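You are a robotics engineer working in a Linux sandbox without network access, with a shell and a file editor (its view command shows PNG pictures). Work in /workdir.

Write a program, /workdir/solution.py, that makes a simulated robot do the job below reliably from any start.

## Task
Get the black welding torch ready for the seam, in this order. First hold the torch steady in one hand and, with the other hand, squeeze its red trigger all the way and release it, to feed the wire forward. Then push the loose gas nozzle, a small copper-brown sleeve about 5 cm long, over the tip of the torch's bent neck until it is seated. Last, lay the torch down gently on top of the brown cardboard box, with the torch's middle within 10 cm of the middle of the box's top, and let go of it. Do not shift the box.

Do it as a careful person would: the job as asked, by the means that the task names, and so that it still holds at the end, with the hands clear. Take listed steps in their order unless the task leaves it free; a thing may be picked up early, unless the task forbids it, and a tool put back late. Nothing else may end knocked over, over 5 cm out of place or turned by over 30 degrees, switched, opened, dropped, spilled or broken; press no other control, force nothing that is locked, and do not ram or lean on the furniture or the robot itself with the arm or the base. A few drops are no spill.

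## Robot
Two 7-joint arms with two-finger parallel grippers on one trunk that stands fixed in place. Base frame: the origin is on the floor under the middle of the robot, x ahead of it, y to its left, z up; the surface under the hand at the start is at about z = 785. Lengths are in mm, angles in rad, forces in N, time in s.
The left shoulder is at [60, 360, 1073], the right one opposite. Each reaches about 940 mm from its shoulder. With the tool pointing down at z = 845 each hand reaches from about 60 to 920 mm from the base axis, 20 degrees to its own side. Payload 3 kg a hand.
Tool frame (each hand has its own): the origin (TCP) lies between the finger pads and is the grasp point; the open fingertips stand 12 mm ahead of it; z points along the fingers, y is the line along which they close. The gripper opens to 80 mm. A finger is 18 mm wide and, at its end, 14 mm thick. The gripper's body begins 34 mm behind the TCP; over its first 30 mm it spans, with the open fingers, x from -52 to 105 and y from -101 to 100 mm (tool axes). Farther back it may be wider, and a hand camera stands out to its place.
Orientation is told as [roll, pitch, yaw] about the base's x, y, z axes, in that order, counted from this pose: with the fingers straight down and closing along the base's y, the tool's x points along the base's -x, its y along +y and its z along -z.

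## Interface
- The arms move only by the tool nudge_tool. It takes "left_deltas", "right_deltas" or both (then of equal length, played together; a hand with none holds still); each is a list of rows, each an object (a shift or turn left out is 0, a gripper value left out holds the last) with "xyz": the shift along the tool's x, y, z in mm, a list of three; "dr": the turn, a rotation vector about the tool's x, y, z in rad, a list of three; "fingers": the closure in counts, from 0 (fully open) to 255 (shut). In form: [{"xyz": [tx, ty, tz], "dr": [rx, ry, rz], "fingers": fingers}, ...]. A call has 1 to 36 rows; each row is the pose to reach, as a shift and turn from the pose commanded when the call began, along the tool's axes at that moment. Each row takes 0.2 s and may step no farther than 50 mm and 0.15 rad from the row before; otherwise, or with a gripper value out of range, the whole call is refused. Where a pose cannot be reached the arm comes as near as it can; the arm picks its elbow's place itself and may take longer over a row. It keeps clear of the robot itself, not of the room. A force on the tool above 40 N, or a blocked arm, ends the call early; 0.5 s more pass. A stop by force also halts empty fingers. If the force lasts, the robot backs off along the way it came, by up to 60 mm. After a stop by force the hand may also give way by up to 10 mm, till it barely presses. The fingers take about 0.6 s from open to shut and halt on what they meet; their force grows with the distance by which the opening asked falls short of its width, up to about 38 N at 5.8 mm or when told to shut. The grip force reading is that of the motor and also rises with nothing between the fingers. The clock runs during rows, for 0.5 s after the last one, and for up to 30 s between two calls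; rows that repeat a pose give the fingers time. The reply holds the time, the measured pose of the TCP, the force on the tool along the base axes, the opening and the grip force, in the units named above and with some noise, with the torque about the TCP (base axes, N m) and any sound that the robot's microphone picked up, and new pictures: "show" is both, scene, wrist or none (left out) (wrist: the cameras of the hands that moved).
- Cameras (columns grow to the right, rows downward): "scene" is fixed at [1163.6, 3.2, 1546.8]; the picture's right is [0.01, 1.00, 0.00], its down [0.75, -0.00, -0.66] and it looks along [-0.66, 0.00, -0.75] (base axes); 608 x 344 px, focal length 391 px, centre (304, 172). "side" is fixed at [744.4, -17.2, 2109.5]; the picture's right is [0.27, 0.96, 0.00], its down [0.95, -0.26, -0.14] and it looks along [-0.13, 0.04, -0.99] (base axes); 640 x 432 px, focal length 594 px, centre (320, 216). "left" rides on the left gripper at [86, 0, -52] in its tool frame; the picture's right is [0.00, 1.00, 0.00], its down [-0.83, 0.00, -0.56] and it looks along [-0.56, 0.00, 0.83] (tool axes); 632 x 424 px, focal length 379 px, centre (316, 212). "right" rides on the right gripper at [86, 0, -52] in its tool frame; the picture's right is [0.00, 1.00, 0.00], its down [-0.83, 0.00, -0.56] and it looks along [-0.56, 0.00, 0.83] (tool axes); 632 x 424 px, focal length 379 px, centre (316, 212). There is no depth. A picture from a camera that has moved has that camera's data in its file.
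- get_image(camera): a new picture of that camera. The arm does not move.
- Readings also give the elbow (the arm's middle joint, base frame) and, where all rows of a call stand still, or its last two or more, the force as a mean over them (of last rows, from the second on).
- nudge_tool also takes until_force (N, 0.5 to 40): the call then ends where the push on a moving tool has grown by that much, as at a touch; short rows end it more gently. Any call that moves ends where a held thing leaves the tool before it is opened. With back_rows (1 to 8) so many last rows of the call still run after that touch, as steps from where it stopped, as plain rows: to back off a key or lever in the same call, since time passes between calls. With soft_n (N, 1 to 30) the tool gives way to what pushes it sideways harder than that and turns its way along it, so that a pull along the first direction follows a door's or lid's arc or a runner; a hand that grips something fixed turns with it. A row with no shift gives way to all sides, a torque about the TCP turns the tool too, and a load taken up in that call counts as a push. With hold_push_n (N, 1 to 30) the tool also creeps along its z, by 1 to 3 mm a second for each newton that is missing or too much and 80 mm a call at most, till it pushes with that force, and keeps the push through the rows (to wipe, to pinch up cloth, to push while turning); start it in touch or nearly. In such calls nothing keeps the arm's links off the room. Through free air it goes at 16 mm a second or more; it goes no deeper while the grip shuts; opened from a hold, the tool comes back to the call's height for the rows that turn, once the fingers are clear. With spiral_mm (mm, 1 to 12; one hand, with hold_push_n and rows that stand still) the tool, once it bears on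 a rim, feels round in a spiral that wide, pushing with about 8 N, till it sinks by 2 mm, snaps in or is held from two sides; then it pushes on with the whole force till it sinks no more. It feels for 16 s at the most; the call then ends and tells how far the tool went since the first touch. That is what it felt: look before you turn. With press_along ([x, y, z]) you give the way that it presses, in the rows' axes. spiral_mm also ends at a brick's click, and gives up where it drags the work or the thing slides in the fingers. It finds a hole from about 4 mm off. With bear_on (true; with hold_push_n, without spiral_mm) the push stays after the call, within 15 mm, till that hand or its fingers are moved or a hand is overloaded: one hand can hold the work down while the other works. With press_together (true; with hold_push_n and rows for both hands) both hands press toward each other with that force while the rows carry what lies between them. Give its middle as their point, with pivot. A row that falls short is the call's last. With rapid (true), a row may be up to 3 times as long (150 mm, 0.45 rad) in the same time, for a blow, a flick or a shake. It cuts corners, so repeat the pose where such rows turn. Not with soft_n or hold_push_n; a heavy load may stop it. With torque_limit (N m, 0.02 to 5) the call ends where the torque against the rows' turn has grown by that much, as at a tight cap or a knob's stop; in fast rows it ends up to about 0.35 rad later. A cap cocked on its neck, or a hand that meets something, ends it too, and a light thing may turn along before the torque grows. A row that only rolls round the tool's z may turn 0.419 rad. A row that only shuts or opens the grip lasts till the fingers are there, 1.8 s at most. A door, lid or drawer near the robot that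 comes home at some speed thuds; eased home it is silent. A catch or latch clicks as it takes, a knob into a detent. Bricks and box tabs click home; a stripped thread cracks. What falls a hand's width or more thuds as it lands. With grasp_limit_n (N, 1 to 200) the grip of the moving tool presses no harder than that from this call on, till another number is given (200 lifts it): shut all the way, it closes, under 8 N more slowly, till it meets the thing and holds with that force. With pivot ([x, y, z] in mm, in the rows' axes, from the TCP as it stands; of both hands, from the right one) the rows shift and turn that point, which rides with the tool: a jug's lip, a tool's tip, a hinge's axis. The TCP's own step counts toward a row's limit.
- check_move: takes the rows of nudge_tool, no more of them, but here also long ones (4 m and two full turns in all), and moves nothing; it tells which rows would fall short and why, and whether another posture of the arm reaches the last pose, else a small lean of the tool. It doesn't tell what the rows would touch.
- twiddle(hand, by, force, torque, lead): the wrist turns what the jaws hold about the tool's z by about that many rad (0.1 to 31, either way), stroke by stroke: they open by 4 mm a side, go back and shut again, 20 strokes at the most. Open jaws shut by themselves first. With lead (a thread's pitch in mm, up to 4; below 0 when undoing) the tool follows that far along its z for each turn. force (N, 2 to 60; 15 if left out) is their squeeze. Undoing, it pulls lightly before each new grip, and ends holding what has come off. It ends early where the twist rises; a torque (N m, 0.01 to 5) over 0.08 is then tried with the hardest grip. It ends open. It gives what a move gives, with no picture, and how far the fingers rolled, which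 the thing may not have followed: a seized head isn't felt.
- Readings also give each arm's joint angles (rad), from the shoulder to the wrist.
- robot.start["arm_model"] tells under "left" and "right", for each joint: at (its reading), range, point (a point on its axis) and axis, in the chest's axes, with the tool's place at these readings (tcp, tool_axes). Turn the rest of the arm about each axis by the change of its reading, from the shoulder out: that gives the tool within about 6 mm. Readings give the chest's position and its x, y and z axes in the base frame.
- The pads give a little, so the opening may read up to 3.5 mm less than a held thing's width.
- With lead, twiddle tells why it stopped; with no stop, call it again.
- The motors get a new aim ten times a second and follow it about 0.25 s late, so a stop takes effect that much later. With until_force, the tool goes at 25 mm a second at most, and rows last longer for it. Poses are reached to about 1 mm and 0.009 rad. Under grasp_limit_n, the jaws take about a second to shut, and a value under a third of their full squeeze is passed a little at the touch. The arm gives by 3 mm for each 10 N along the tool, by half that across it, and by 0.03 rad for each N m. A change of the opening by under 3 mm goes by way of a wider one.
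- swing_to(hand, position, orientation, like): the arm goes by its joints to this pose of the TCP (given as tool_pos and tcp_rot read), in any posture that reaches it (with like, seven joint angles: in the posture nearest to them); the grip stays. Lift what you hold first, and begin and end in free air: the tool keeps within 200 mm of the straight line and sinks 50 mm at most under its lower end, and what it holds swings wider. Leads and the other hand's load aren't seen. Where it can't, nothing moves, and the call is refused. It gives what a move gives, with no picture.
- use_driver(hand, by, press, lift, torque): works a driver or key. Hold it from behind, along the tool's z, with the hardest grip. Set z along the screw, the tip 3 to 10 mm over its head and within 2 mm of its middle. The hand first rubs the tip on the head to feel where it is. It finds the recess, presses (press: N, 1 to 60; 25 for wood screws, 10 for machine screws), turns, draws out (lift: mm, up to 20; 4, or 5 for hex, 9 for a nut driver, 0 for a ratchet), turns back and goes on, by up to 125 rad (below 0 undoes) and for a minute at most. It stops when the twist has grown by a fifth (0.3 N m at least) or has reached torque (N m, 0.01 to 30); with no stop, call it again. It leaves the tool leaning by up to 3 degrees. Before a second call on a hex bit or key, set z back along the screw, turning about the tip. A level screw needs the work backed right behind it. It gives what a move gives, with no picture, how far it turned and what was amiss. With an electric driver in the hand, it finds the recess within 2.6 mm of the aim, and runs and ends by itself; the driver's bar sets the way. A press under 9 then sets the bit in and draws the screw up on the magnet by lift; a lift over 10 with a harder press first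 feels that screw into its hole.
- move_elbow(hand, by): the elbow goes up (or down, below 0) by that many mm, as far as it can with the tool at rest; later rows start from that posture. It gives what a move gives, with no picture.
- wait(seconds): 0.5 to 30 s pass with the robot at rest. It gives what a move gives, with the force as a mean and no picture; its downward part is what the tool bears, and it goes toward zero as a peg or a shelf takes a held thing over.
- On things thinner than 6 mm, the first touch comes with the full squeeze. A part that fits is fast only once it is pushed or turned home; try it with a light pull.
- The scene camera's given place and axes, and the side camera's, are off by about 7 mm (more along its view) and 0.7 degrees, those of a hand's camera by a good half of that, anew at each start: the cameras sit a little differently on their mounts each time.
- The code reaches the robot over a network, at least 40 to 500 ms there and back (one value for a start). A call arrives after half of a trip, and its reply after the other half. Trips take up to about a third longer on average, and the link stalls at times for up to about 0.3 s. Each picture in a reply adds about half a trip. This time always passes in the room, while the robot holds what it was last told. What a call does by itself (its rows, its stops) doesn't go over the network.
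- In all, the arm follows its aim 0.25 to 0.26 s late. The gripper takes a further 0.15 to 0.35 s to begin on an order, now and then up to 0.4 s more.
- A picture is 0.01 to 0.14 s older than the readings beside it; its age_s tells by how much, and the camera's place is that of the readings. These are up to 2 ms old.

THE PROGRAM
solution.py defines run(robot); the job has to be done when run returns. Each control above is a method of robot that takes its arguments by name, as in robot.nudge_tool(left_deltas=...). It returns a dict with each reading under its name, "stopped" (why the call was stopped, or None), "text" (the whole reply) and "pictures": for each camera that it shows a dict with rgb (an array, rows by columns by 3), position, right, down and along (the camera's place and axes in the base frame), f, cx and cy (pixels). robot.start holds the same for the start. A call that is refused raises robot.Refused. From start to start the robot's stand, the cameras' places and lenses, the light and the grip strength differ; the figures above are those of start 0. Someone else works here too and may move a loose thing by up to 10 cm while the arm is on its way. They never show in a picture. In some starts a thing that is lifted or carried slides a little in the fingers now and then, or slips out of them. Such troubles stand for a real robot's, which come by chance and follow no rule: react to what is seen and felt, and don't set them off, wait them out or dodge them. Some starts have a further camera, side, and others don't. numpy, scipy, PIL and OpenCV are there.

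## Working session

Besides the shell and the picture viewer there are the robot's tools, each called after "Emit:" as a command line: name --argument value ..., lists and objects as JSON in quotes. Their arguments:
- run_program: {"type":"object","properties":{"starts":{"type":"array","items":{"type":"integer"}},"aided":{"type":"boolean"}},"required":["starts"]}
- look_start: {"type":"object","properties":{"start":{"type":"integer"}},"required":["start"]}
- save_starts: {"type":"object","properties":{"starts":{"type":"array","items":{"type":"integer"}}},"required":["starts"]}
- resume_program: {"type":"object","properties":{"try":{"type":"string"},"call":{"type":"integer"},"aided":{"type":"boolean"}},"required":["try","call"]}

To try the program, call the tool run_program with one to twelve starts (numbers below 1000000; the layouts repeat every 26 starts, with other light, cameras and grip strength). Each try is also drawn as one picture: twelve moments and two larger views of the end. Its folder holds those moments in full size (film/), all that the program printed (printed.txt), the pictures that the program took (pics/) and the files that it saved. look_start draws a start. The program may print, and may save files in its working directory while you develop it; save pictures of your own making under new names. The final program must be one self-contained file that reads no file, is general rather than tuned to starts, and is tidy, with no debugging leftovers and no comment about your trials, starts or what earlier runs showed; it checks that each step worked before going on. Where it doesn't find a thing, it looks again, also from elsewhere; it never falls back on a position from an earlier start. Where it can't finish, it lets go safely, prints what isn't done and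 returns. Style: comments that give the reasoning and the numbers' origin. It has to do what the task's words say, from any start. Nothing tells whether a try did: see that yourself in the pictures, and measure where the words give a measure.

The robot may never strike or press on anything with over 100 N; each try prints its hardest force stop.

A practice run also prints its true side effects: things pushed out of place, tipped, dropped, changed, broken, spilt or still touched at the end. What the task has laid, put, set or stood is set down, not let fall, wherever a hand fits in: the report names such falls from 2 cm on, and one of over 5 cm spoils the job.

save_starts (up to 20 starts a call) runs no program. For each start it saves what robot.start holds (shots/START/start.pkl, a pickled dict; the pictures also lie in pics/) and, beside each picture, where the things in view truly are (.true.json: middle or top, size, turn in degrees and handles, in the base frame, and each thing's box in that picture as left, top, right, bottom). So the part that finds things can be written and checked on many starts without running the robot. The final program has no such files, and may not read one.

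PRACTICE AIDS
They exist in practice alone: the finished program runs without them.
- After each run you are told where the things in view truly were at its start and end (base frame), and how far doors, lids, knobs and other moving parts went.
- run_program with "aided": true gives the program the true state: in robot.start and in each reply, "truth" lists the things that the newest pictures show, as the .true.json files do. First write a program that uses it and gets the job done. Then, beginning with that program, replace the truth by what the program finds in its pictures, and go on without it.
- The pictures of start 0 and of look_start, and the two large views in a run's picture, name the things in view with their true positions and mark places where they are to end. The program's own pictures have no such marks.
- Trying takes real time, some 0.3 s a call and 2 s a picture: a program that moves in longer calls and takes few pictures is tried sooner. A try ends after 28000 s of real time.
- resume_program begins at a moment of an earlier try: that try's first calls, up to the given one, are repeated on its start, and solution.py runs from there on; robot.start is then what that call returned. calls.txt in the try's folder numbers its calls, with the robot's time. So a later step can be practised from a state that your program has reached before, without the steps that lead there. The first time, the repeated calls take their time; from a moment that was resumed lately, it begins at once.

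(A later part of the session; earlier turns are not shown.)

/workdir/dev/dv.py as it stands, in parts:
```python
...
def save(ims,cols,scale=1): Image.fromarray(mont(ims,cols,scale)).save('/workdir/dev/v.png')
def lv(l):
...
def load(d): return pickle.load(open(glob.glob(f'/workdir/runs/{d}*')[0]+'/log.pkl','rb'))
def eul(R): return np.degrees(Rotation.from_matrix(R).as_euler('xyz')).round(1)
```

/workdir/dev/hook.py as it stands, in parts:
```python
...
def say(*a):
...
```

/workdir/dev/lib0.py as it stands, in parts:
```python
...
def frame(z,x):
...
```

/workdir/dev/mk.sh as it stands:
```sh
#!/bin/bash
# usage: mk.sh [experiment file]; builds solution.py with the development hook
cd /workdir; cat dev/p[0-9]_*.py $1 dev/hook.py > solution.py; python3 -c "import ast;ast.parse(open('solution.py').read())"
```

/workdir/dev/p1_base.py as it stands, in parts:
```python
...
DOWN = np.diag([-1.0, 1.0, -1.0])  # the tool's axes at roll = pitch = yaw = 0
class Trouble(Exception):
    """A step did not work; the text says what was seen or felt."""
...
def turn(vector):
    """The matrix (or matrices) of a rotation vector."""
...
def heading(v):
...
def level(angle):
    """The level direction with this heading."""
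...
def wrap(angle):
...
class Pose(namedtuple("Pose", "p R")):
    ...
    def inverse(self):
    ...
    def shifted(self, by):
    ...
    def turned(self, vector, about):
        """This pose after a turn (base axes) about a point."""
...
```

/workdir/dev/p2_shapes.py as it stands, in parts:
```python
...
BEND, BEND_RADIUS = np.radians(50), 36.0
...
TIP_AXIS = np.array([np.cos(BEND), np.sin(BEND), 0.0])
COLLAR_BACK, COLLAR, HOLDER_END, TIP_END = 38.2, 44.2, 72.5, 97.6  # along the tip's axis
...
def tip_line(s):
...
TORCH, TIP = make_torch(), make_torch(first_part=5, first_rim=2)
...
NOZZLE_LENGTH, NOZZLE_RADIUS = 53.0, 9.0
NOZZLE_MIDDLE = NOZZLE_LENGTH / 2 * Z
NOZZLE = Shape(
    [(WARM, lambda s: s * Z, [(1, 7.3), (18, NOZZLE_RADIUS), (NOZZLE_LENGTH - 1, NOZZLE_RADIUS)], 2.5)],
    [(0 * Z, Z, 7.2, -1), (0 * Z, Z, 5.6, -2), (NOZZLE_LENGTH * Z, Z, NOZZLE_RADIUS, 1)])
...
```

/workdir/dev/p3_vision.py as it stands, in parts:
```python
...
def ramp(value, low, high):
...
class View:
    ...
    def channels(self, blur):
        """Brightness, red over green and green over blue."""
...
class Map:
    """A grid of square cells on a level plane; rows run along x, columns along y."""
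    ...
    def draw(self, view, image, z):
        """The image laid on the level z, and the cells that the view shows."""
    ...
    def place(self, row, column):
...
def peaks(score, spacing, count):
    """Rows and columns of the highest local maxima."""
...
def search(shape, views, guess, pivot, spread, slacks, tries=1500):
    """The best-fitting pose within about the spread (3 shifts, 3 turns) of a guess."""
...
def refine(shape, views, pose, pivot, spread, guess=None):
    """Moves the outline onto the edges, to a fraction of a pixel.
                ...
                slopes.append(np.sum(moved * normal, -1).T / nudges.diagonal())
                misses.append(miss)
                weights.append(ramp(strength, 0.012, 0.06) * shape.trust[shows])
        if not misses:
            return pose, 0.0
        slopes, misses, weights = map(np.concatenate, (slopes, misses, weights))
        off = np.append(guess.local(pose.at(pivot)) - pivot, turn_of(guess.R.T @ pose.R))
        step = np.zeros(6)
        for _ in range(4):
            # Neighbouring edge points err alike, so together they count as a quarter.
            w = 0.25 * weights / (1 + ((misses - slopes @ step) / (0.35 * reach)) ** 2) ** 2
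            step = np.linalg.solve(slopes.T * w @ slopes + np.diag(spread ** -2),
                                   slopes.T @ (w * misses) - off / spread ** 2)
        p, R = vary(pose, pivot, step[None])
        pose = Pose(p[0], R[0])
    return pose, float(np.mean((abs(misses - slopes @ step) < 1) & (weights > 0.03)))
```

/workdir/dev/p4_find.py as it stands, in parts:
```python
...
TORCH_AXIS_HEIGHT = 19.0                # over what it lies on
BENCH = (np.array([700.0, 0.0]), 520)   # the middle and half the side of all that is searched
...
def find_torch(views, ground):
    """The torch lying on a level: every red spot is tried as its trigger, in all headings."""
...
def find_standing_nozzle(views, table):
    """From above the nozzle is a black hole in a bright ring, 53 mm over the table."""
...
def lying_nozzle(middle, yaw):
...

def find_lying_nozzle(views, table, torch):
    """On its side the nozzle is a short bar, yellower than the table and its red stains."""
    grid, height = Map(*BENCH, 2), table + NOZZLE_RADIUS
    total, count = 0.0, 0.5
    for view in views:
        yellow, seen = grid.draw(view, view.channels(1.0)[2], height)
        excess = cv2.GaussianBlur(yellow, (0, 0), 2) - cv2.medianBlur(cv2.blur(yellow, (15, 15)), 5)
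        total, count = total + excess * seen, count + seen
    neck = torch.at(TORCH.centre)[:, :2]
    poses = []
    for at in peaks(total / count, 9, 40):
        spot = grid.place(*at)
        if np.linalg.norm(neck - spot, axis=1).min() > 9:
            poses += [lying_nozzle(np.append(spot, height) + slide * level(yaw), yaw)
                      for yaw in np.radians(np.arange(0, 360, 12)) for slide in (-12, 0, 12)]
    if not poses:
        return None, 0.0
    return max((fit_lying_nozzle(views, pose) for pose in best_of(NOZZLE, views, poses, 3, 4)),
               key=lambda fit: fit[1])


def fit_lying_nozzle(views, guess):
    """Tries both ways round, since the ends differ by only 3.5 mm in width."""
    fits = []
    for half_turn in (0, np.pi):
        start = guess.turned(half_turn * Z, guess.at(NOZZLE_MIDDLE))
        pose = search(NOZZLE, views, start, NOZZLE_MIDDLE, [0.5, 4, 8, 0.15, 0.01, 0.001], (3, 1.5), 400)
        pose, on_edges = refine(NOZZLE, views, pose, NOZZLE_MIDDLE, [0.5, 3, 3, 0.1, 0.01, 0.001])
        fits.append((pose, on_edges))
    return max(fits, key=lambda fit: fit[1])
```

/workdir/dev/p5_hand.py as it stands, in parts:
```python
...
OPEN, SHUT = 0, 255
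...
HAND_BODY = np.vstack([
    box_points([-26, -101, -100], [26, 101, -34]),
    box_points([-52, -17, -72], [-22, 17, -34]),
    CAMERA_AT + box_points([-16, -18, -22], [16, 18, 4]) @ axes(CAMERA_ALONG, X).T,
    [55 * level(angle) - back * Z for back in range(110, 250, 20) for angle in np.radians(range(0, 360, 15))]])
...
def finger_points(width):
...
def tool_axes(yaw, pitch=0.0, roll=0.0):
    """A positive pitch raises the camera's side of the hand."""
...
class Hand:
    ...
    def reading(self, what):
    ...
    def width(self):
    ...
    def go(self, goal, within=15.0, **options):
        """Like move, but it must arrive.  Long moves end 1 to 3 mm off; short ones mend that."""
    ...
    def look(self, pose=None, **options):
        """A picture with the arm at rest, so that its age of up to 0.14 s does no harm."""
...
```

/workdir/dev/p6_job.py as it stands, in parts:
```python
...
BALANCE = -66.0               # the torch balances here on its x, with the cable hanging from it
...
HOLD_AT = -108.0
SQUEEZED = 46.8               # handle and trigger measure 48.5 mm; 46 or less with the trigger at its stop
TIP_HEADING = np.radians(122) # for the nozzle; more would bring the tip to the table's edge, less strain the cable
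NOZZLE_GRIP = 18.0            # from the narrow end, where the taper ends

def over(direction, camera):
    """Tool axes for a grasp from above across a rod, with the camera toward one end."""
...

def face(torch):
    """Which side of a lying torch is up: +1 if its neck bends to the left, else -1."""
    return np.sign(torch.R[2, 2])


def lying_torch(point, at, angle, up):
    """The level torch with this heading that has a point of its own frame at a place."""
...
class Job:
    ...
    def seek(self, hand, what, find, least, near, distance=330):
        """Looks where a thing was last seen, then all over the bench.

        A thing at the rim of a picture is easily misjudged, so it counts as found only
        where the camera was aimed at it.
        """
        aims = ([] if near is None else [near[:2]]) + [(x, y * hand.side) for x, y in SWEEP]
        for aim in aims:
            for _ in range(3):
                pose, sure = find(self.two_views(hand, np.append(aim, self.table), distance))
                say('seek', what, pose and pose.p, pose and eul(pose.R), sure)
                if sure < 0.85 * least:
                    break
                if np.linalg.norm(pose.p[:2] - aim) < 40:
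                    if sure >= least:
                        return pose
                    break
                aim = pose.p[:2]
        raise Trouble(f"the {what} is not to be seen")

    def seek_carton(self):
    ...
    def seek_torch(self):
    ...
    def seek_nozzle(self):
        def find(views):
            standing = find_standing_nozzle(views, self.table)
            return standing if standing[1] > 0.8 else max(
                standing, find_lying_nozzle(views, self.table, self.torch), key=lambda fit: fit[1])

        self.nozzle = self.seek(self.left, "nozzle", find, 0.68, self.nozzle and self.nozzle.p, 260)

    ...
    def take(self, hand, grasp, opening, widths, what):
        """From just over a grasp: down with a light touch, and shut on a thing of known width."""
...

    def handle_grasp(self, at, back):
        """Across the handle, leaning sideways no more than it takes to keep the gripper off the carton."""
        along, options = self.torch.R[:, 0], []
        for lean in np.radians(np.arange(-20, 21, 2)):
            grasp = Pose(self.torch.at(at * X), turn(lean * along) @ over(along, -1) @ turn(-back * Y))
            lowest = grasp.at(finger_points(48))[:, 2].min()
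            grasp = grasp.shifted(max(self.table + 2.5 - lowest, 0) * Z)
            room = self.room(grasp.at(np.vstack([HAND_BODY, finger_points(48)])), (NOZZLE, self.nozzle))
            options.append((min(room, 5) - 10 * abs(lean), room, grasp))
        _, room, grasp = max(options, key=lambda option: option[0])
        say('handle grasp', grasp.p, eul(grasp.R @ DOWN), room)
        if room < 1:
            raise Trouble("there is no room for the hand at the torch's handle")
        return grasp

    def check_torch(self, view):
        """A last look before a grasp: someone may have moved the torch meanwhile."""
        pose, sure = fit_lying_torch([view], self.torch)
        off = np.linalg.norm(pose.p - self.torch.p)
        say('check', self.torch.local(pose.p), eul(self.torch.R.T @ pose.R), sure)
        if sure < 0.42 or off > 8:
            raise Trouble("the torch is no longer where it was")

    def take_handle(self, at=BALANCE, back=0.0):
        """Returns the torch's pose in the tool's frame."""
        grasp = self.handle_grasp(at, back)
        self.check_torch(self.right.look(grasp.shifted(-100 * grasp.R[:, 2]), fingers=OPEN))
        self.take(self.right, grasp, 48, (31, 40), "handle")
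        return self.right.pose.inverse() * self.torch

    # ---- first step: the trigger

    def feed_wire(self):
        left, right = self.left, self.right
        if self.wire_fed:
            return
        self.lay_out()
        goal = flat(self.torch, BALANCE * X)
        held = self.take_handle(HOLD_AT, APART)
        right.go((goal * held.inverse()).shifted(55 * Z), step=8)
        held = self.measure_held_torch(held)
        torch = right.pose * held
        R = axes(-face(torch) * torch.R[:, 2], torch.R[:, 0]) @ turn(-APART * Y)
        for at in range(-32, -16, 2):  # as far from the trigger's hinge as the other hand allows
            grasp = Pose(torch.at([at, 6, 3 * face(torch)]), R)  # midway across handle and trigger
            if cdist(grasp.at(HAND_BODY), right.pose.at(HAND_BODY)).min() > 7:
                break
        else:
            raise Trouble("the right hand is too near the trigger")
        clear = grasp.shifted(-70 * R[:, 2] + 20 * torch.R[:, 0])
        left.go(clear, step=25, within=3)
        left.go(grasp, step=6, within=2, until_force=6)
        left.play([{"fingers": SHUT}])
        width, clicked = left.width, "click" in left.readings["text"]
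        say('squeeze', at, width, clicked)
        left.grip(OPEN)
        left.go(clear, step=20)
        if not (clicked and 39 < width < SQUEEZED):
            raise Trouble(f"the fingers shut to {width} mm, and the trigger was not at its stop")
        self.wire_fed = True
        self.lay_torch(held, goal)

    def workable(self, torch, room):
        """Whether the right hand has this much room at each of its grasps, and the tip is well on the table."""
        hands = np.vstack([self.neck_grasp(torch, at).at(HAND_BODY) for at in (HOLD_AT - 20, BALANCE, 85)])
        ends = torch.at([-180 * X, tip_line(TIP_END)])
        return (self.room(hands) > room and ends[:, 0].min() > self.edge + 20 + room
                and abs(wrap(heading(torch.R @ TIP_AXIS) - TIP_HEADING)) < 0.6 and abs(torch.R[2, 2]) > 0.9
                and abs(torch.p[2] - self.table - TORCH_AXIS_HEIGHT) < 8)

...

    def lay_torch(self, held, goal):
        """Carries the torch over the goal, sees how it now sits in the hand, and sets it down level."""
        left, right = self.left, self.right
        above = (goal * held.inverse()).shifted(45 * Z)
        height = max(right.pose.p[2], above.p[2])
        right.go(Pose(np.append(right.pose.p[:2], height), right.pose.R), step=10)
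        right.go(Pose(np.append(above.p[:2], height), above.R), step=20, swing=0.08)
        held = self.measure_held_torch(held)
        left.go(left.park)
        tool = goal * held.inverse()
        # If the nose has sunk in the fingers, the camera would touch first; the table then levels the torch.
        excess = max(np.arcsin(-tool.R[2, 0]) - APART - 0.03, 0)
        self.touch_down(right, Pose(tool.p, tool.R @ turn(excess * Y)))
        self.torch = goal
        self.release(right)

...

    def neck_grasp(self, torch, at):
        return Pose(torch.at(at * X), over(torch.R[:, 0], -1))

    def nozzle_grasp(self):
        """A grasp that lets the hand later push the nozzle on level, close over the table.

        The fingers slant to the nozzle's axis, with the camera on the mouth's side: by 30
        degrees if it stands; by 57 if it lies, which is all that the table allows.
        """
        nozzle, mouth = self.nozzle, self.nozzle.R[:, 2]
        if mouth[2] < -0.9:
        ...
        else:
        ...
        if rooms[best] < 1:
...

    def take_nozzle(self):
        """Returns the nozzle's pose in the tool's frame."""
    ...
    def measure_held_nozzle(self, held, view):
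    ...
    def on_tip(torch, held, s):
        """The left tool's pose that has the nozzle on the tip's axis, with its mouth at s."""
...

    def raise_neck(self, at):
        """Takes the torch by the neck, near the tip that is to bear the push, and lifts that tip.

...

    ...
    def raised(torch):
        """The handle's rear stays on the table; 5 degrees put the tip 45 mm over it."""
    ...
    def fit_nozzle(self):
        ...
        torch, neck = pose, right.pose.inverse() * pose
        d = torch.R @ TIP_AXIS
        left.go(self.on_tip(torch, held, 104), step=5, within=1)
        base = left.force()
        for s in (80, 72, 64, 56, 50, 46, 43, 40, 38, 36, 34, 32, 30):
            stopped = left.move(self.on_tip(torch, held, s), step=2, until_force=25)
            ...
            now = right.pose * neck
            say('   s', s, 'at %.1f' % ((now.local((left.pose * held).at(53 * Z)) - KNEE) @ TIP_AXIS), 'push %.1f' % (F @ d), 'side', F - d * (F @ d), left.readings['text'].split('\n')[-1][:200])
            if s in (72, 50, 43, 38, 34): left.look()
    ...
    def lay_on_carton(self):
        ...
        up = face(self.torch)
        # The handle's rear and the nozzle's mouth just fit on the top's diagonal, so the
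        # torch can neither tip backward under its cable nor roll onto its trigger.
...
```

View /workdir/dev/v.png

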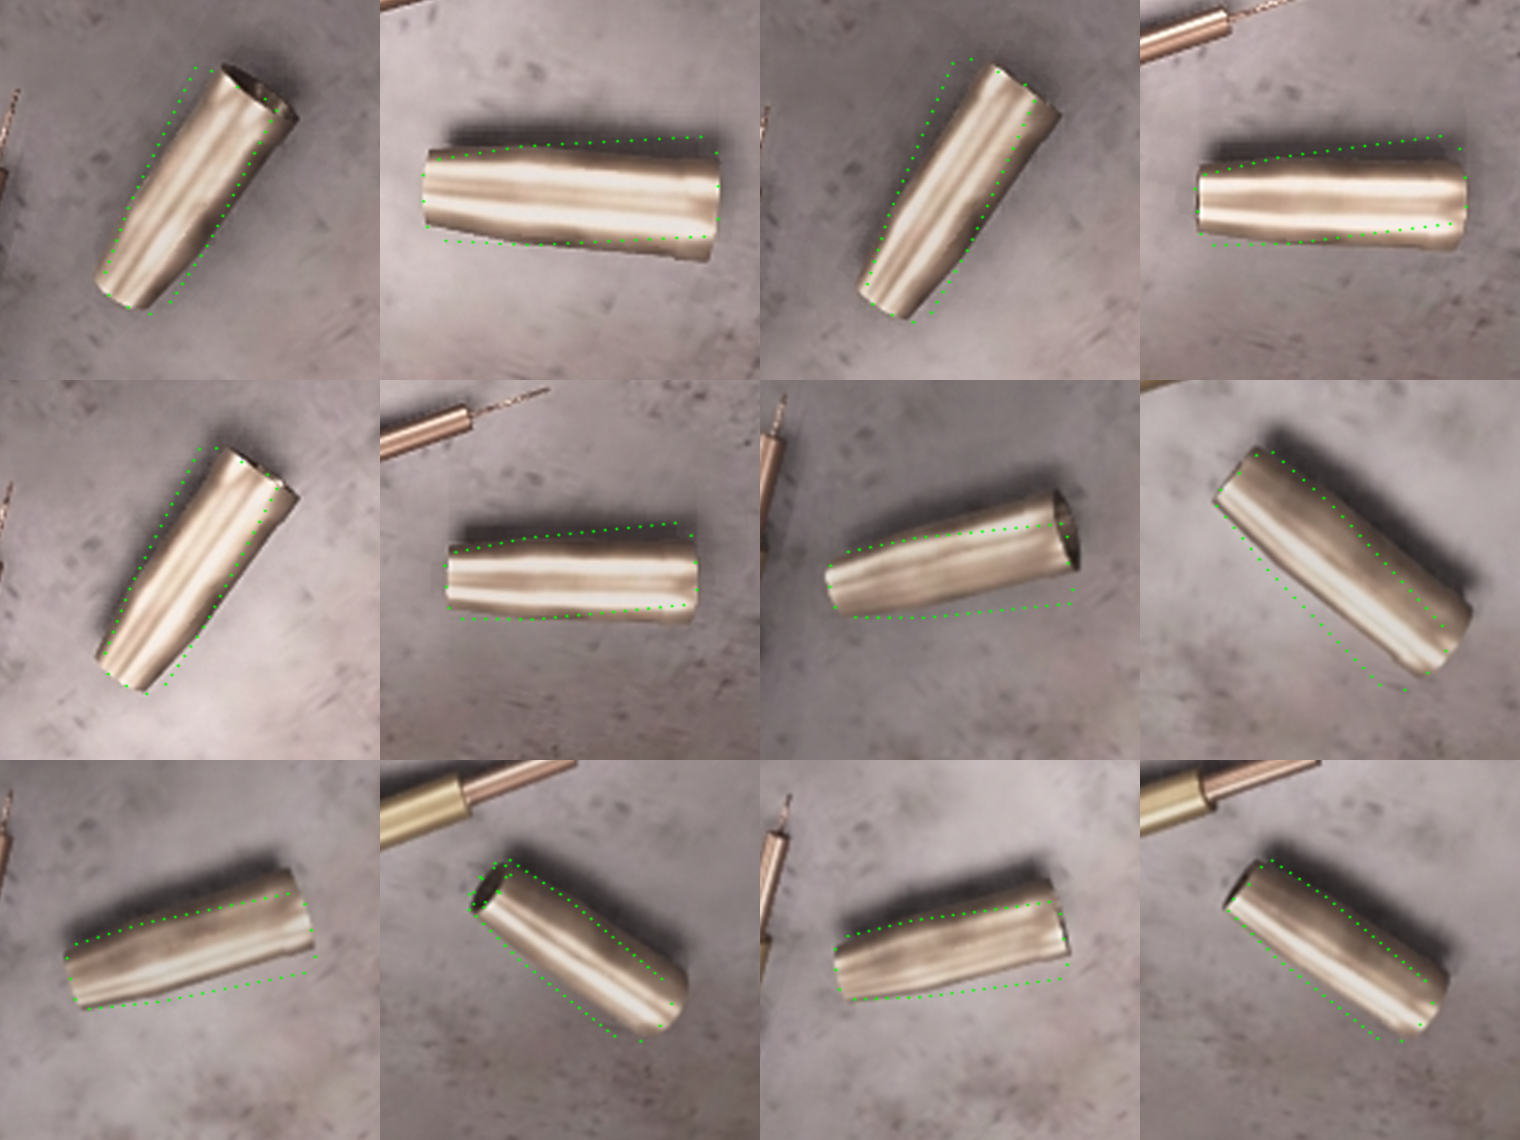

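```bash
cd /workdir; grep -a "seek nozzle\|lying" runs/01[789]*/trace.txt | cut -c1-150 | head -20; cat > dev/t.py <<'E'
exec(open('/workdir/dev/dv.py').read())
ims=[]
for r,i in (('020_start202',34),('020_start202',37),('020_start203',46),('020_start203',49)):
    v=lv(load(r)[i]); b,red,yel=v.channels(1.0)
    ims.append(v.picture['rgb'])
    for c in (yel*800+80, (yel-0.6*red)*1200+80):
        ims.append(np.dstack([np.clip(c,0,255).astype(np.uint8)]*3))
save(ims,3,0.8)
E
python3 dev/t.py
```

```text
runs/018_start201/trace.txt:  # seek nozzle [600.04 170.48 837.84] [180.  -0. 180.] 0.96
```

View /workdir/dev/v.png

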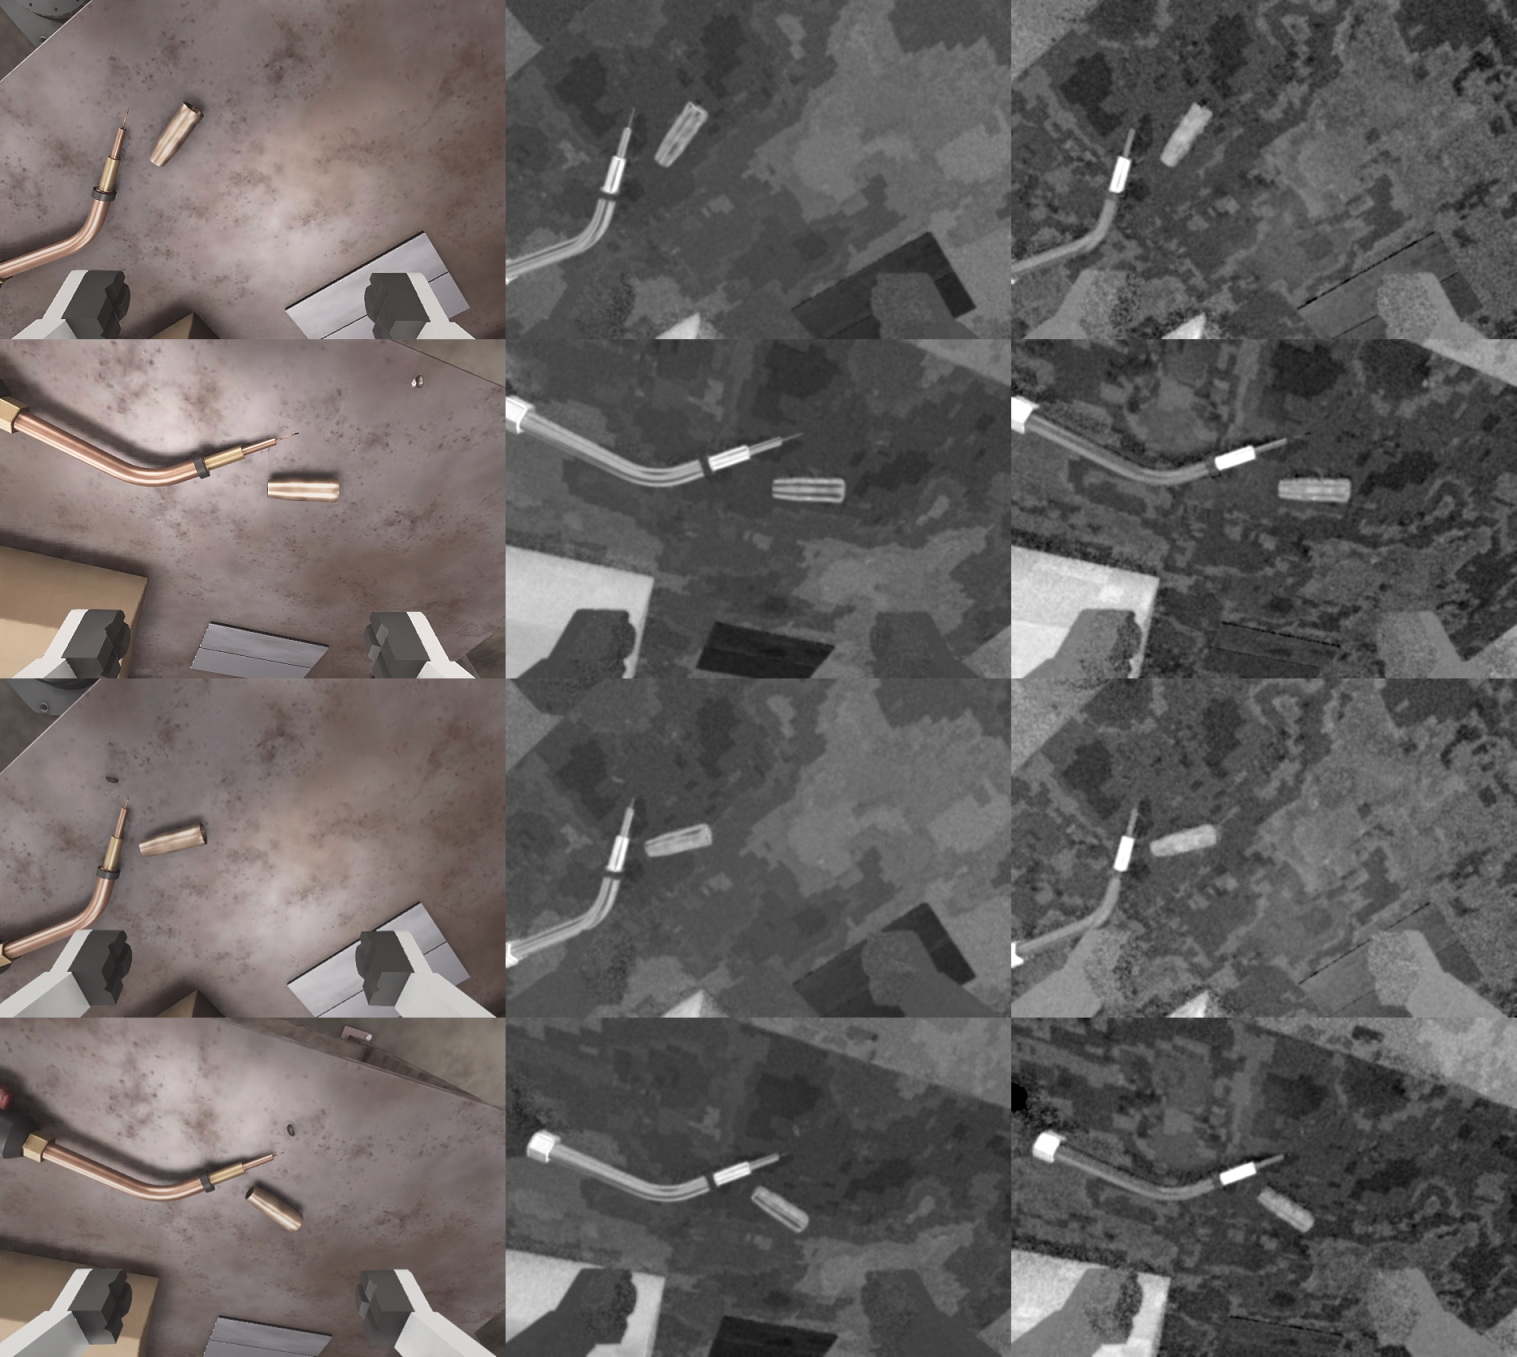

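```bash
cd /workdir; python3 - <<'E'
s=open('dev/p4_find.py').read()
a=s.index('def find_lying_nozzle')
s=s[:a]+'''def find_lying_nozzle(views, table, torch):
    """On its side the nozzle is a short bar, yellower than what lies all around it.

    Its highlights run along it like false outlines, so the colour has to place it first.
    """
    grid, height = Map(*BENCH, 2), table + NOZZLE_RADIUS
    layers = []
    for view in views:
        _, red, yellow = view.channels(1.0)
        layers.append(grid.draw(view, np.minimum(yellow - 0.6 * red, 0.12), height))  # rust and copper are redder
    tint, seen = np.mean([layer[0] for layer in layers], 0), np.all([layer[1] for layer in layers], 0)
    rows, columns = np.mgrid[-18:19, -18:19] * grid.cell
    yaws, scores = np.radians(np.arange(0, 180, 7.5)), []
    for yaw in yaws:
        along, across = rows * np.cos(yaw) + columns * np.sin(yaw), columns * np.cos(yaw) - rows * np.sin(yaw)
        patches = [ramp(long - abs(along - a), -1, 1) * ramp(wide - abs(across - b), -1, 1)
                   for a, b, long, wide in ((0, 0, 26, 8.5), (0, 13, 24, 3), (0, -13, 24, 3), (31, 0, 3, 7), (-31, 0, 3, 7))]
        inside, *around = (cv2.filter2D(tint, -1, patch / patch.sum()) for patch in patches)
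        scores.append(inside - np.sort(around, 0)[2:].mean(0))  # something may lie against one side
    seen = cv2.erode(seen.astype(np.uint8), np.ones((25, 25), np.uint8))
    neck, fits = torch.at(TORCH.centre)[:, :2], [(None, 0.0)]
    for at in peaks((np.max(scores, 0) - 0.012) * seen, 15, 4):
        spot = grid.place(*at)
        if np.linalg.norm(neck - spot, axis=1).min() > 7:
            yaw = yaws[np.argmax([score[at] for score in scores])]
            fits.append(fit_lying_nozzle(views, lying_nozzle(np.append(spot, height), yaw)))
    return max(fits, key=lambda fit: fit[1])


def fit_lying_nozzle(views, guess):
    """From several starts, and both ways round, since the ends differ by only 3.5 mm in width."""
    starts = [guess.turned((half_turn + yaw) * Z, guess.at(NOZZLE_MIDDLE)).shifted(aside * guess.R[:, 1])
              for half_turn in (0, np.pi) for yaw, aside in ((0, 0), (0.06, 0), (-0.06, 0), (0, 1.5), (0, -1.5))]
    return max((refine(NOZZLE, views, start, NOZZLE_MIDDLE, [1, 3, 3, 0.1, 0.01, 0.001]) for start in starts),
               key=lambda fit: fit[1])


'''
open('dev/p4_find.py','w').write(s)
E
cat > dev/t.py <<'E'
exec(open('/workdir/dev/dv.py').read())
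import sys
for r,rng,ti in (('020_start202',range(34,56,2),(32,33)),('020_start203',range(46,76,2),(44,45))):
    L=load(r); torch,_=find_torch([lv(L[i]) for i in ti],785)
    for i in rng:
        vs=[lv(L[i]),lv(L[i+1])]; t=time.time()
        p,s=find_lying_nozzle(vs,784.8,torch); p2,s2=find_standing_nozzle(vs,784.8)
        print(r,i,p and p.at(NOZZLE_MIDDLE).round(1),p and round(np.degrees(heading(p.R[:,2])),1),round(s,2),'| standing',p2 and p2.p.round(),round(s2,2),round(time.time()-t,1))
E
python3 dev/t.py
```

```text
020_start202 34 [542.1 189.6 793.8] 106.6 0.9 | standing [535. 124. 838.] 0.38 2.7
020_start202 36 [542.  189.5 793.8] 106.8 0.88 | standing [519.  -9. 838.] 0.46 2.6
020_start202 38 [714.9  80.6 793.8] -160.8 0.32 | standing [934. 312. 838.] 0.45 2.6
020_start202 40 [649.8 -31.  793.9] 72.2 0.51 | standing [526.  71. 838.] 0.54 2.7
020_start202 42 [703.5 -85.  793.7] -60.1 0.3 | standing [1140. -191.  838.] 0.54 2.9
020_start202 44 [ 757.4 -142.3  793.9] -176.7 0.51 | standing [ 939. -187.  837.] 0.43 2.9
020_start202 46 [ 963.6 -206.6  794.4] 127.8 0.58 | standing [ 941. -188.  838.] 0.43 2.9
020_start202 48 [499.2 345.1 793.8] -127.1 0.15 | standing [440. 335. 838.] 0.39 2.5
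020_start202 50 [542.2 189.7 793.6] 106.6 0.92 | standing [541. 135. 838.] 0.36 2.7
020_start202 52 [659.4  60.7 793.8] -110.5 0.35 | standing None 0.0 2.6
020_start202 54 [784.1 504.8 793.9] 50.2 0.52 | standing [987. 239. 838.] 0.6 2.5
020_start203 46 [608.5 125.8 794. ] 67.5 0.95 | standing [604. -31. 838.] 0.42 2.6
020_start203 48 [608.5 125.6 793.9] 67.4 0.9 | standing [576.  68. 838.] 0.35 2.8
020_start203 50 [608.5 125.5 793.9] 67.7 0.92 | standing [572.  95. 838.] 0.36 2.7
020_start203 52 [608.7 125.8 793.7] 67.6 0.91 | standing [577.  85. 838.] 0.46 2.8
020_start203 54 [812.2  84.7 793.8] 64.0 0.17 | standing [604. 119. 838.] 0.44 2.6
020_start203 56 [608.5 125.6 793.8] 67.4 0.9 | standing [590.  80. 838.] 0.36 3.0
020_start203 58 [601.5  62.7 793.8] 156.6 0.46 | standing [563. -80. 838.] 0.42 3.1
020_start203 60 [608.7 125.7 793.7] 67.6 0.91 | standing [471. 129. 838.] 0.38 2.9
020_start203 62 [ 790.7 -223.2  793.5] -16.4 0.31 | standing [595. -14. 838.] 0.6 2.7
020_start203 64 None None 0.0 | standing [714. 259. 838.] 0.19 2.4
020_start203 66 None None 0.0 | standing [833. 401. 838.] 0.44 2.3
020_start203 68 [981.6 447.8 793.7] 153.9 0.54 | standing [916. 472. 838.] 0.59 3.1
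020_start203 70 None None 0.0 | standing None 0.0 2.1
020_start203 72 [1044.1  516.8  793.7] -153.5 0.49 | standing [969. 191. 838.] 0.59 2.5
020_start203 74 [1028.   184.   793.4] 92.7 0.65 | standing [1072.  242.  838.] 0.48 2.9
```

```bash
cd /workdir; python3 - <<'E'
s=open('dev/p6_job.py').read()
def rep(a,b,new):
    global s
    i=s.index(a); j=s.index(b,i); s=s[:i]+new+s[j:]
s=s.replace("TIP_HEADING = np.radians(122)","TIP_HEADING = np.radians(130)")
rep("    def handle_grasp(","    def check_torch(",'''    def across(self, torch, at, back=0.0, wanted=5.0):
        """A grasp across the torch, and the room that it leaves.

        It leans sideways no more than it takes to keep the wide gripper off the carton.
        """
        along, fingers, options = torch.R[:, 0], finger_points(opening_at(at)), []
        for lean in np.radians(sorted(range(-20, 21, 2), key=abs)):
            grasp = Pose(torch.at(at * X), turn(lean * along) @ over(along, -1) @ turn(-back * Y))
            grasp = grasp.shifted(max(self.table + 2.5 - grasp.at(fingers)[:, 2].min(), 0) * Z)
            options.append((grasp, self.room(grasp.at(np.vstack([HAND_BODY, fingers])))))
            if options[-1][1] >= wanted:
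                break
        return max(options, key=lambda option: option[1])

''')
rep("    def take_handle(","    # ---- first step",'''    def take_torch(self, at=BALANCE, back=0.0):
        """With the right hand, by the handle or the neck.  Returns the torch's pose in the tool's frame."""
        grasp, room = self.across(self.torch, at, back)
        say('grasp', grasp.p, eul(grasp.R @ DOWN), room)
        if room < 1:
            raise Trouble("there is no room for the hand at the torch")
        self.check_torch(self.right.look(grasp.shifted(-100 * grasp.R[:, 2]), fingers=OPEN))
        self.take(self.right, grasp, opening_at(at), (31, 40) if at < 0 else (10.5, 16), "torch")
        return self.right.pose.inverse() * self.torch

''')
s=s.replace("take_handle(","take_torch(")
s=s.replace('''def face(torch):''','''def opening_at(at):
    """For the handle 6 mm to spare on each side, for the thinner neck 8."""
    return 48 if at < 0 else 30


def face(torch):''')
rep("    def workable(","    def lay_torch(",'''    def workable(self, torch, spare):
        """Whether the tip points to the left arm, the cable rests on the table and the right hand has room.

        With the handle's rear less than 100 mm from the edge the cable's loop slides off,
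        and its weight then rolls the torch harder (0.27 N m) than a grasp on the neck holds.
        """
        rear, tip = torch.at([-180 * X, tip_line(TIP_END)])
        return (rear[0] > self.edge + 95 + 2 * spare and tip[0] > self.edge + 50 + 2 * spare
                and abs(wrap(heading(torch.R @ TIP_AXIS) - TIP_HEADING)) < 0.6 and abs(torch.R[2, 2]) > 0.9
                and abs(torch.p[2] - self.table - TORCH_AXIS_HEIGHT) < 8
                and all(self.across(torch, at, 0, spare)[1] >= spare for at in (HOLD_AT, BALANCE, 70, 85)))

    def lay_out(self):
        """Sees to it that the torch lies where both hands can work on it."""
        self.seek_carton()
        self.seek_torch()
        if self.workable(self.torch, 1):
            return
        up, was, options = face(self.torch), self.torch.at(BALANCE * X), []
        for angle in TIP_HEADING - up * BEND + np.radians([0, 5, 10, 20] if up > 0 else [0, -15, -30]):
            for x in self.edge + np.arange(100, 141, 5):
                for y in was[1] + np.arange(-200, 201, 20):
                    torch = lying_torch(BALANCE * X, np.array([x, y, self.table + TORCH_AXIS_HEIGHT]), angle, up)
                    # The farther the tip is from the table's edge, the safer a nozzle that slips.
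                    options.append((abs(y - was[1]) - 2 * torch.at(tip_line(TIP_END))[0], torch))
        for _, goal in sorted(options, key=lambda option: option[0]):
            if self.room(goal.at(TORCH.centre), (NOZZLE, self.nozzle)) > 45 and self.workable(goal, 10):
                say('work pose', goal.at(BALANCE * X), eul(goal.R))
                self.lay_torch(self.take_torch(), goal)
                self.seek_torch()
                if not self.workable(self.torch, 1):
                    raise Trouble("the torch did not stay where it was laid")
                return
        raise Trouble("there is no room to lay the torch")

''')
rep("    def neck_grasp(","    def nozzle_grasp(","")
rep("    def raise_neck(","        d = torch.R @ TIP_AXIS",'''    def raised(self, torch):
        """The torch tilted about its handle's rear till the left hand clears the table with the nozzle."""
        rear, ahead = torch.at([-125 * X, tip_line(150)])
        along = level(heading(torch.R[:, 0]))
        return torch.turned((self.table + 48 - ahead[2]) / np.dot(ahead - rear, along) * np.cross(along, Z), rear)

    def measure_tip(self, neck, held):
        """Raises the tip, and looks at it from both sides and from straight ahead.

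        Returns the torch's pose in the right tool's frame and the nozzle's in the left one's.
        """
        left, right = self.left, self.right
        for _ in range(3):
            right.go(self.raised(right.pose * neck) * neck.inverse(), step=6, swing=0.04, within=3)
            guess, grip = right.pose * neck, neck.inverse().p
            ahead = self.on_tip(guess, held, WAITING)
            views = [left.look(ahead.shifted(aside * face(guess) * ahead.R[:, 1] + rise * Z), step=15)
                     for aside, rise in ((55, 20), (-35, 20), (0, 0))]
            held = self.measure_held_nozzle(held, views[-1])
            pose = search(TIP, views, guess, grip, [3, 2, 2, 0.12, 0.03, 0.03], (8, 4, 2))  # it may roll in the fingers
            pose, sure = refine(TIP, views, pose, grip, [4, 3, 3, 0.15, 0.04, 0.04], guess)
            say('tip', pose.at(tip_line(70)) - guess.at(tip_line(70)), eul(guess.R.T @ pose.R), sure, pose.at(tip_line(150)))
            neck = right.pose.inverse() * pose
            if sure > 0.6 and pose.at(tip_line(150))[2] > self.table + 38:
                return neck, held
        raise Trouble("the torch's tip is not to be seen at rest")

    def fit_nozzle(self):
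        left, right = self.left, self.right
        self.lay_out()
        right.go(right.park)
        self.seek_nozzle()
        held = self.take_nozzle()
        held = self.measure_held_nozzle(held, left.look())
        waiting = self.on_tip(self.raised(self.torch), held, WAITING)
        waiting = waiting.shifted(55 * face(self.torch) * waiting.R[:, 1] + 20 * Z)
        high = np.append(left.pose.p[:2], self.table + 65)
        left.go(Pose(high, left.pose.R), step=10)
        if left.yaw < np.radians(70):
            left.go(Pose(high, tool_axes(left.yaw)), swing=0.08)
            left.go(Pose(np.append(waiting.p[:2], high[2]), tool_axes(np.radians(70), 0.2)), step=15, swing=0.08)
        say('joints', left.reading('joint angles'))
        left.go(waiting, step=15, swing=0.08)
        say('joints', left.reading('joint angles'))
        neck = self.take_torch(85 if held.R[2, 2] > 0.7 else 70)
        neck, held = self.measure_tip(neck, held)
        torch = right.pose * neck
''')
s=s.replace("NOZZLE_GRIP = 18.0 ","WAITING = 120.0               # for the mouth, on the tip's axis: 10 mm beyond the fed wire\nNOZZLE_GRIP = 18.0 ")
s=s.replace('"nozzle", find, 0.68,','"nozzle", find, 0.75,')
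s=s.replace("for s in (80, 72, 64, 56, 50, 46, 43, 40, 38, 36, 34, 32, 30):","for s in (80, 72, 64, 56, 50, 46, 43, 40, 38, 36, 34, 32, 30, 28, 26):")
s=s.replace("'side', F - d * (F @ d), left.readings","'side', F - d * (F @ d), right.pose.p, left.readings")
rep("        # The handle's rear and the nozzle's mouth","        self.lay_torch(held, goal)\n        views","        goal = lying_torch(-35 * X, self.carton.p + TORCH_AXIS_HEIGHT * Z, np.radians(60), up)\n")
s=s.replace("        for _ in range(3):\n            try:\n                step()","        for _ in range(4):\n            try:\n                step()")
open('dev/p6_job.py','w').write(s)
E
dev/mk.sh; python3 -c "
exec(open('dev/dv.py').read())
print(tool_axes(np.radians(130),1.0))"
```

```text
[[ 0.347 -0.766  0.541]
 [-0.414 -0.643 -0.645]
 [ 0.841  0.    -0.54 ]]
```

```bash
cd /workdir; python3 - <<'E'
s=open('dev/p6_job.py').read()
s=s.replace("for aside, rise in ((55, 20), (-35, 20), (0, 0))","for aside, rise in ((-55, 20), (35, 20), (0, 0))")
s=s.replace("waiting.shifted(55 * face","waiting.shifted(-55 * face")
open('dev/p6_job.py','w').write(s)
E
dev/mk.sh
```

```text
(no output)
```

Emit:
run_program --starts '[0,202,203]' --aided true

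```text
start 0: the program ran to its end; ended at 847 s after 367 calls; force stops 0; side effects: none; picture: runs/022_start0/film.png
truly, at the start (base frame, mm): welding torch middle [532.0, -74.0, 804.0], turned -90.0 degrees; torch trigger middle [552.0, -84.0, 803.0], turned to -0.0 degrees (shut 0.0, open 8.0); wire carton middle [790.0, -10.0, 820.0], turned -90.0 degrees; gas nozzle middle [600.0, 220.0, 811.0], turned -90.0 degrees; butt joint plate middle [764.0, 240.0, 787.0], turned -90.0 degrees; butt joint plate middle [816.0, 240.0, 787.0], turned -90.0 degrees; angle bracket middle [787.0, -200.0, 804.0], turned -90.0 degrees; fillet base plate middle [770.0, -200.0, 787.0], turned -90.0 degrees; box section offcut middle [830.0, 442.0, 812.0], turned 0.0 degrees
truly, at the end (base frame, mm): welding torch middle [548.0, -44.0, 802.0], turned -133.0 degrees; torch trigger middle [556.0, -65.0, 803.0], turned to -0.0 degrees (shut 0.0, open 8.0); wire carton middle [790.0, -10.0, 820.0], turned -90.0 degrees; box section offcut middle [830.0, 442.0, 812.0], turned 0.0 degrees; gas nozzle middle [536.0, 123.0, 794.0], turned -132.0 degrees; butt joint plate middle [764.0, 240.0, 787.0], turned -90.0 degrees; torch cable middle [428.0, -617.0, 738.0]; angle bracket middle [787.0, -200.0, 804.0], turned -90.0 degrees; fillet base plate middle [770.0, -200.0, 787.0], turned -90.0 degrees; butt joint plate middle [816.0, 240.0, 787.0], turned -90.0 degrees
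truly, parts that move: torch trigger turns from 0 (shut) to 8 (open) degrees: -0 at the start, -0 to 8 on the way, -0 at the end; near clamp arm turns from 0 (shut) to 85 (open) degrees: 1.3 at the start, 1.3 to 1.3 on the way, 1.3 at the end
While fitting the nozzle: stopped in row 11 (left hand): the held thing left the tool; the commanded pose is now the measured one
While fitting the nozzle: stopped in row 7 (left hand): the held thing left the tool; the commanded pose is now the measured one
While fitting the nozzle: stopped in row 9 (left hand): the held thing left the tool; the commanded pose is now the measured one
While laying the torch on the box: the right hand does not reach [774. -37. 919.]
While laying the torch on the box: the right hand does not reach [775. -37. 919.]
While laying the torch on the box: the right hand does not reach [774. -37. 917.]
While laying the torch on the box: the right hand does not reach [774. -38. 918.]
Not done: laying the torch on the box

start 202: the program ran to its end; ended at 817 s after 324 calls; force stops 0; side effects: none; picture: runs/022_start202/film.png
truly, at the start (base frame, mm): welding torch middle [532.0, -74.0, 804.0], turned -90.0 degrees; torch trigger middle [552.0, -84.0, 803.0], turned to -0.0 degrees (shut 0.0, open 8.0); wire carton middle [790.0, -10.0, 820.0], turned -90.0 degrees; gas nozzle middle [600.0, 220.0, 811.0], turned -90.0 degrees; angle bracket middle [787.0, -200.0, 804.0], turned -90.0 degrees; fillet base plate middle [770.0, -200.0, 787.0], turned -90.0 degrees; butt joint plate middle [764.0, 240.0, 787.0], turned -90.0 degrees; butt joint plate middle [816.0, 240.0, 787.0], turned -90.0 degrees; near frame rail middle [946.0, -158.0, 869.0], turned -90.0 degrees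; box section offcut middle [830.0, 442.0, 812.0], turned 0.0 degrees; square tube middle [964.0, 412.0, 865.0], turned 0.0 degrees; square tube middle [967.0, 433.0, 865.0], turned 0.0 degrees
truly, at the end (base frame, mm): welding torch middle [554.0, -44.0, 802.0], turned -129.0 degrees; torch trigger middle [563.0, -64.0, 803.0], turned to -0.0 degrees (shut 0.0, open 8.0); wire carton middle [790.0, -10.0, 820.0], turned -90.0 degrees; box section offcut middle [830.0, 442.0, 812.0], turned 0.0 degrees; gas nozzle middle [531.0, 122.0, 794.0], turned 52.0 degrees; butt joint plate middle [764.0, 240.0, 787.0], turned -90.0 degrees; torch cable middle [435.0, -613.0, 745.0]; angle bracket middle [787.0, -200.0, 804.0], turned -90.0 degrees; fillet base plate middle [770.0, -200.0, 787.0], turned -90.0 degrees; butt joint plate middle [816.0, 240.0, 787.0], turned -90.0 degrees
truly, parts that move: torch trigger turns from 0 (shut) to 8 (open) degrees: -0 at the start, -0 to 8 on the way, -0 at the end
While fitting the nozzle: the left hand does not reach [488. 171. 854.]
While laying the torch on the box: the right hand does not reach [775. -38. 918.]
While laying the torch on the box: the right hand does not reach [775. -36. 918.]
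While laying the torch on the box: the right hand does not reach [775. -36. 918.]
While laying the torch on the box: the right hand does not reach [775. -37. 918.]
Not done: laying the torch on the box

start 203: the program ran to its end; ended at 470 s after 214 calls; force stops 0; side effects: torch/cap tipped; picture: runs/022_start203/film.png
truly, at the start (base frame, mm): welding torch middle [581.0, -124.0, 804.0], turned -90.0 degrees; torch trigger middle [602.0, -134.0, 803.0], turned to -0.0 degrees (shut 0.0, open 8.0); wire carton middle [840.0, -60.0, 820.0], turned -90.0 degrees; gas nozzle middle [650.0, 170.0, 811.0], turned -90.0 degrees; angle bracket middle [837.0, -250.0, 804.0], turned -90.0 degrees; fillet base plate middle [820.0, -250.0, 787.0], turned -90.0 degrees; butt joint plate middle [814.0, 190.0, 787.0], turned -90.0 degrees; butt joint plate middle [866.0, 190.0, 787.0], turned -90.0 degrees; box section offcut middle [880.0, 392.0, 812.0], turned 0.0 degrees
truly, at the end (base frame, mm): welding torch middle [594.0, -88.0, 801.0], turned -137.0 degrees; torch trigger middle [600.0, -109.0, 802.0], turned to -0.0 degrees (shut 0.0, open 8.0); wire carton middle [840.0, -60.0, 820.0], turned -90.0 degrees; gas nozzle middle [591.0, 112.0, 794.0], turned 104.0 degrees; fillet base plate middle [820.0, -250.0, 787.0], turned -90.0 degrees; angle bracket middle [837.0, -250.0, 804.0], turned -90.0 degrees; box section offcut middle [880.0, 392.0, 812.0], turned 0.0 degrees; torch cable middle [472.0, -674.0, 731.0]; butt joint plate middle [814.0, 190.0, 787.0], turned -90.0 degrees
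truly, parts that move: torch trigger turns from 0 (shut) to 8 (open) degrees: -0 at the start, -0 to 8 on the way, -0 at the end
While fitting the nozzle: the left hand does not reach [509. 114. 851.]
While fitting the nozzle: stopped in row 1 (left hand): the held thing left the tool; the commanded pose is now the measured one
While fitting the nozzle: stopped in row 1 (left hand): the held thing left the tool; the commanded pose is now the measured one
While fitting the nozzle: there is no room for the hand at the nozzle
Not done: fitting the nozzle, laying the torch on the box
```

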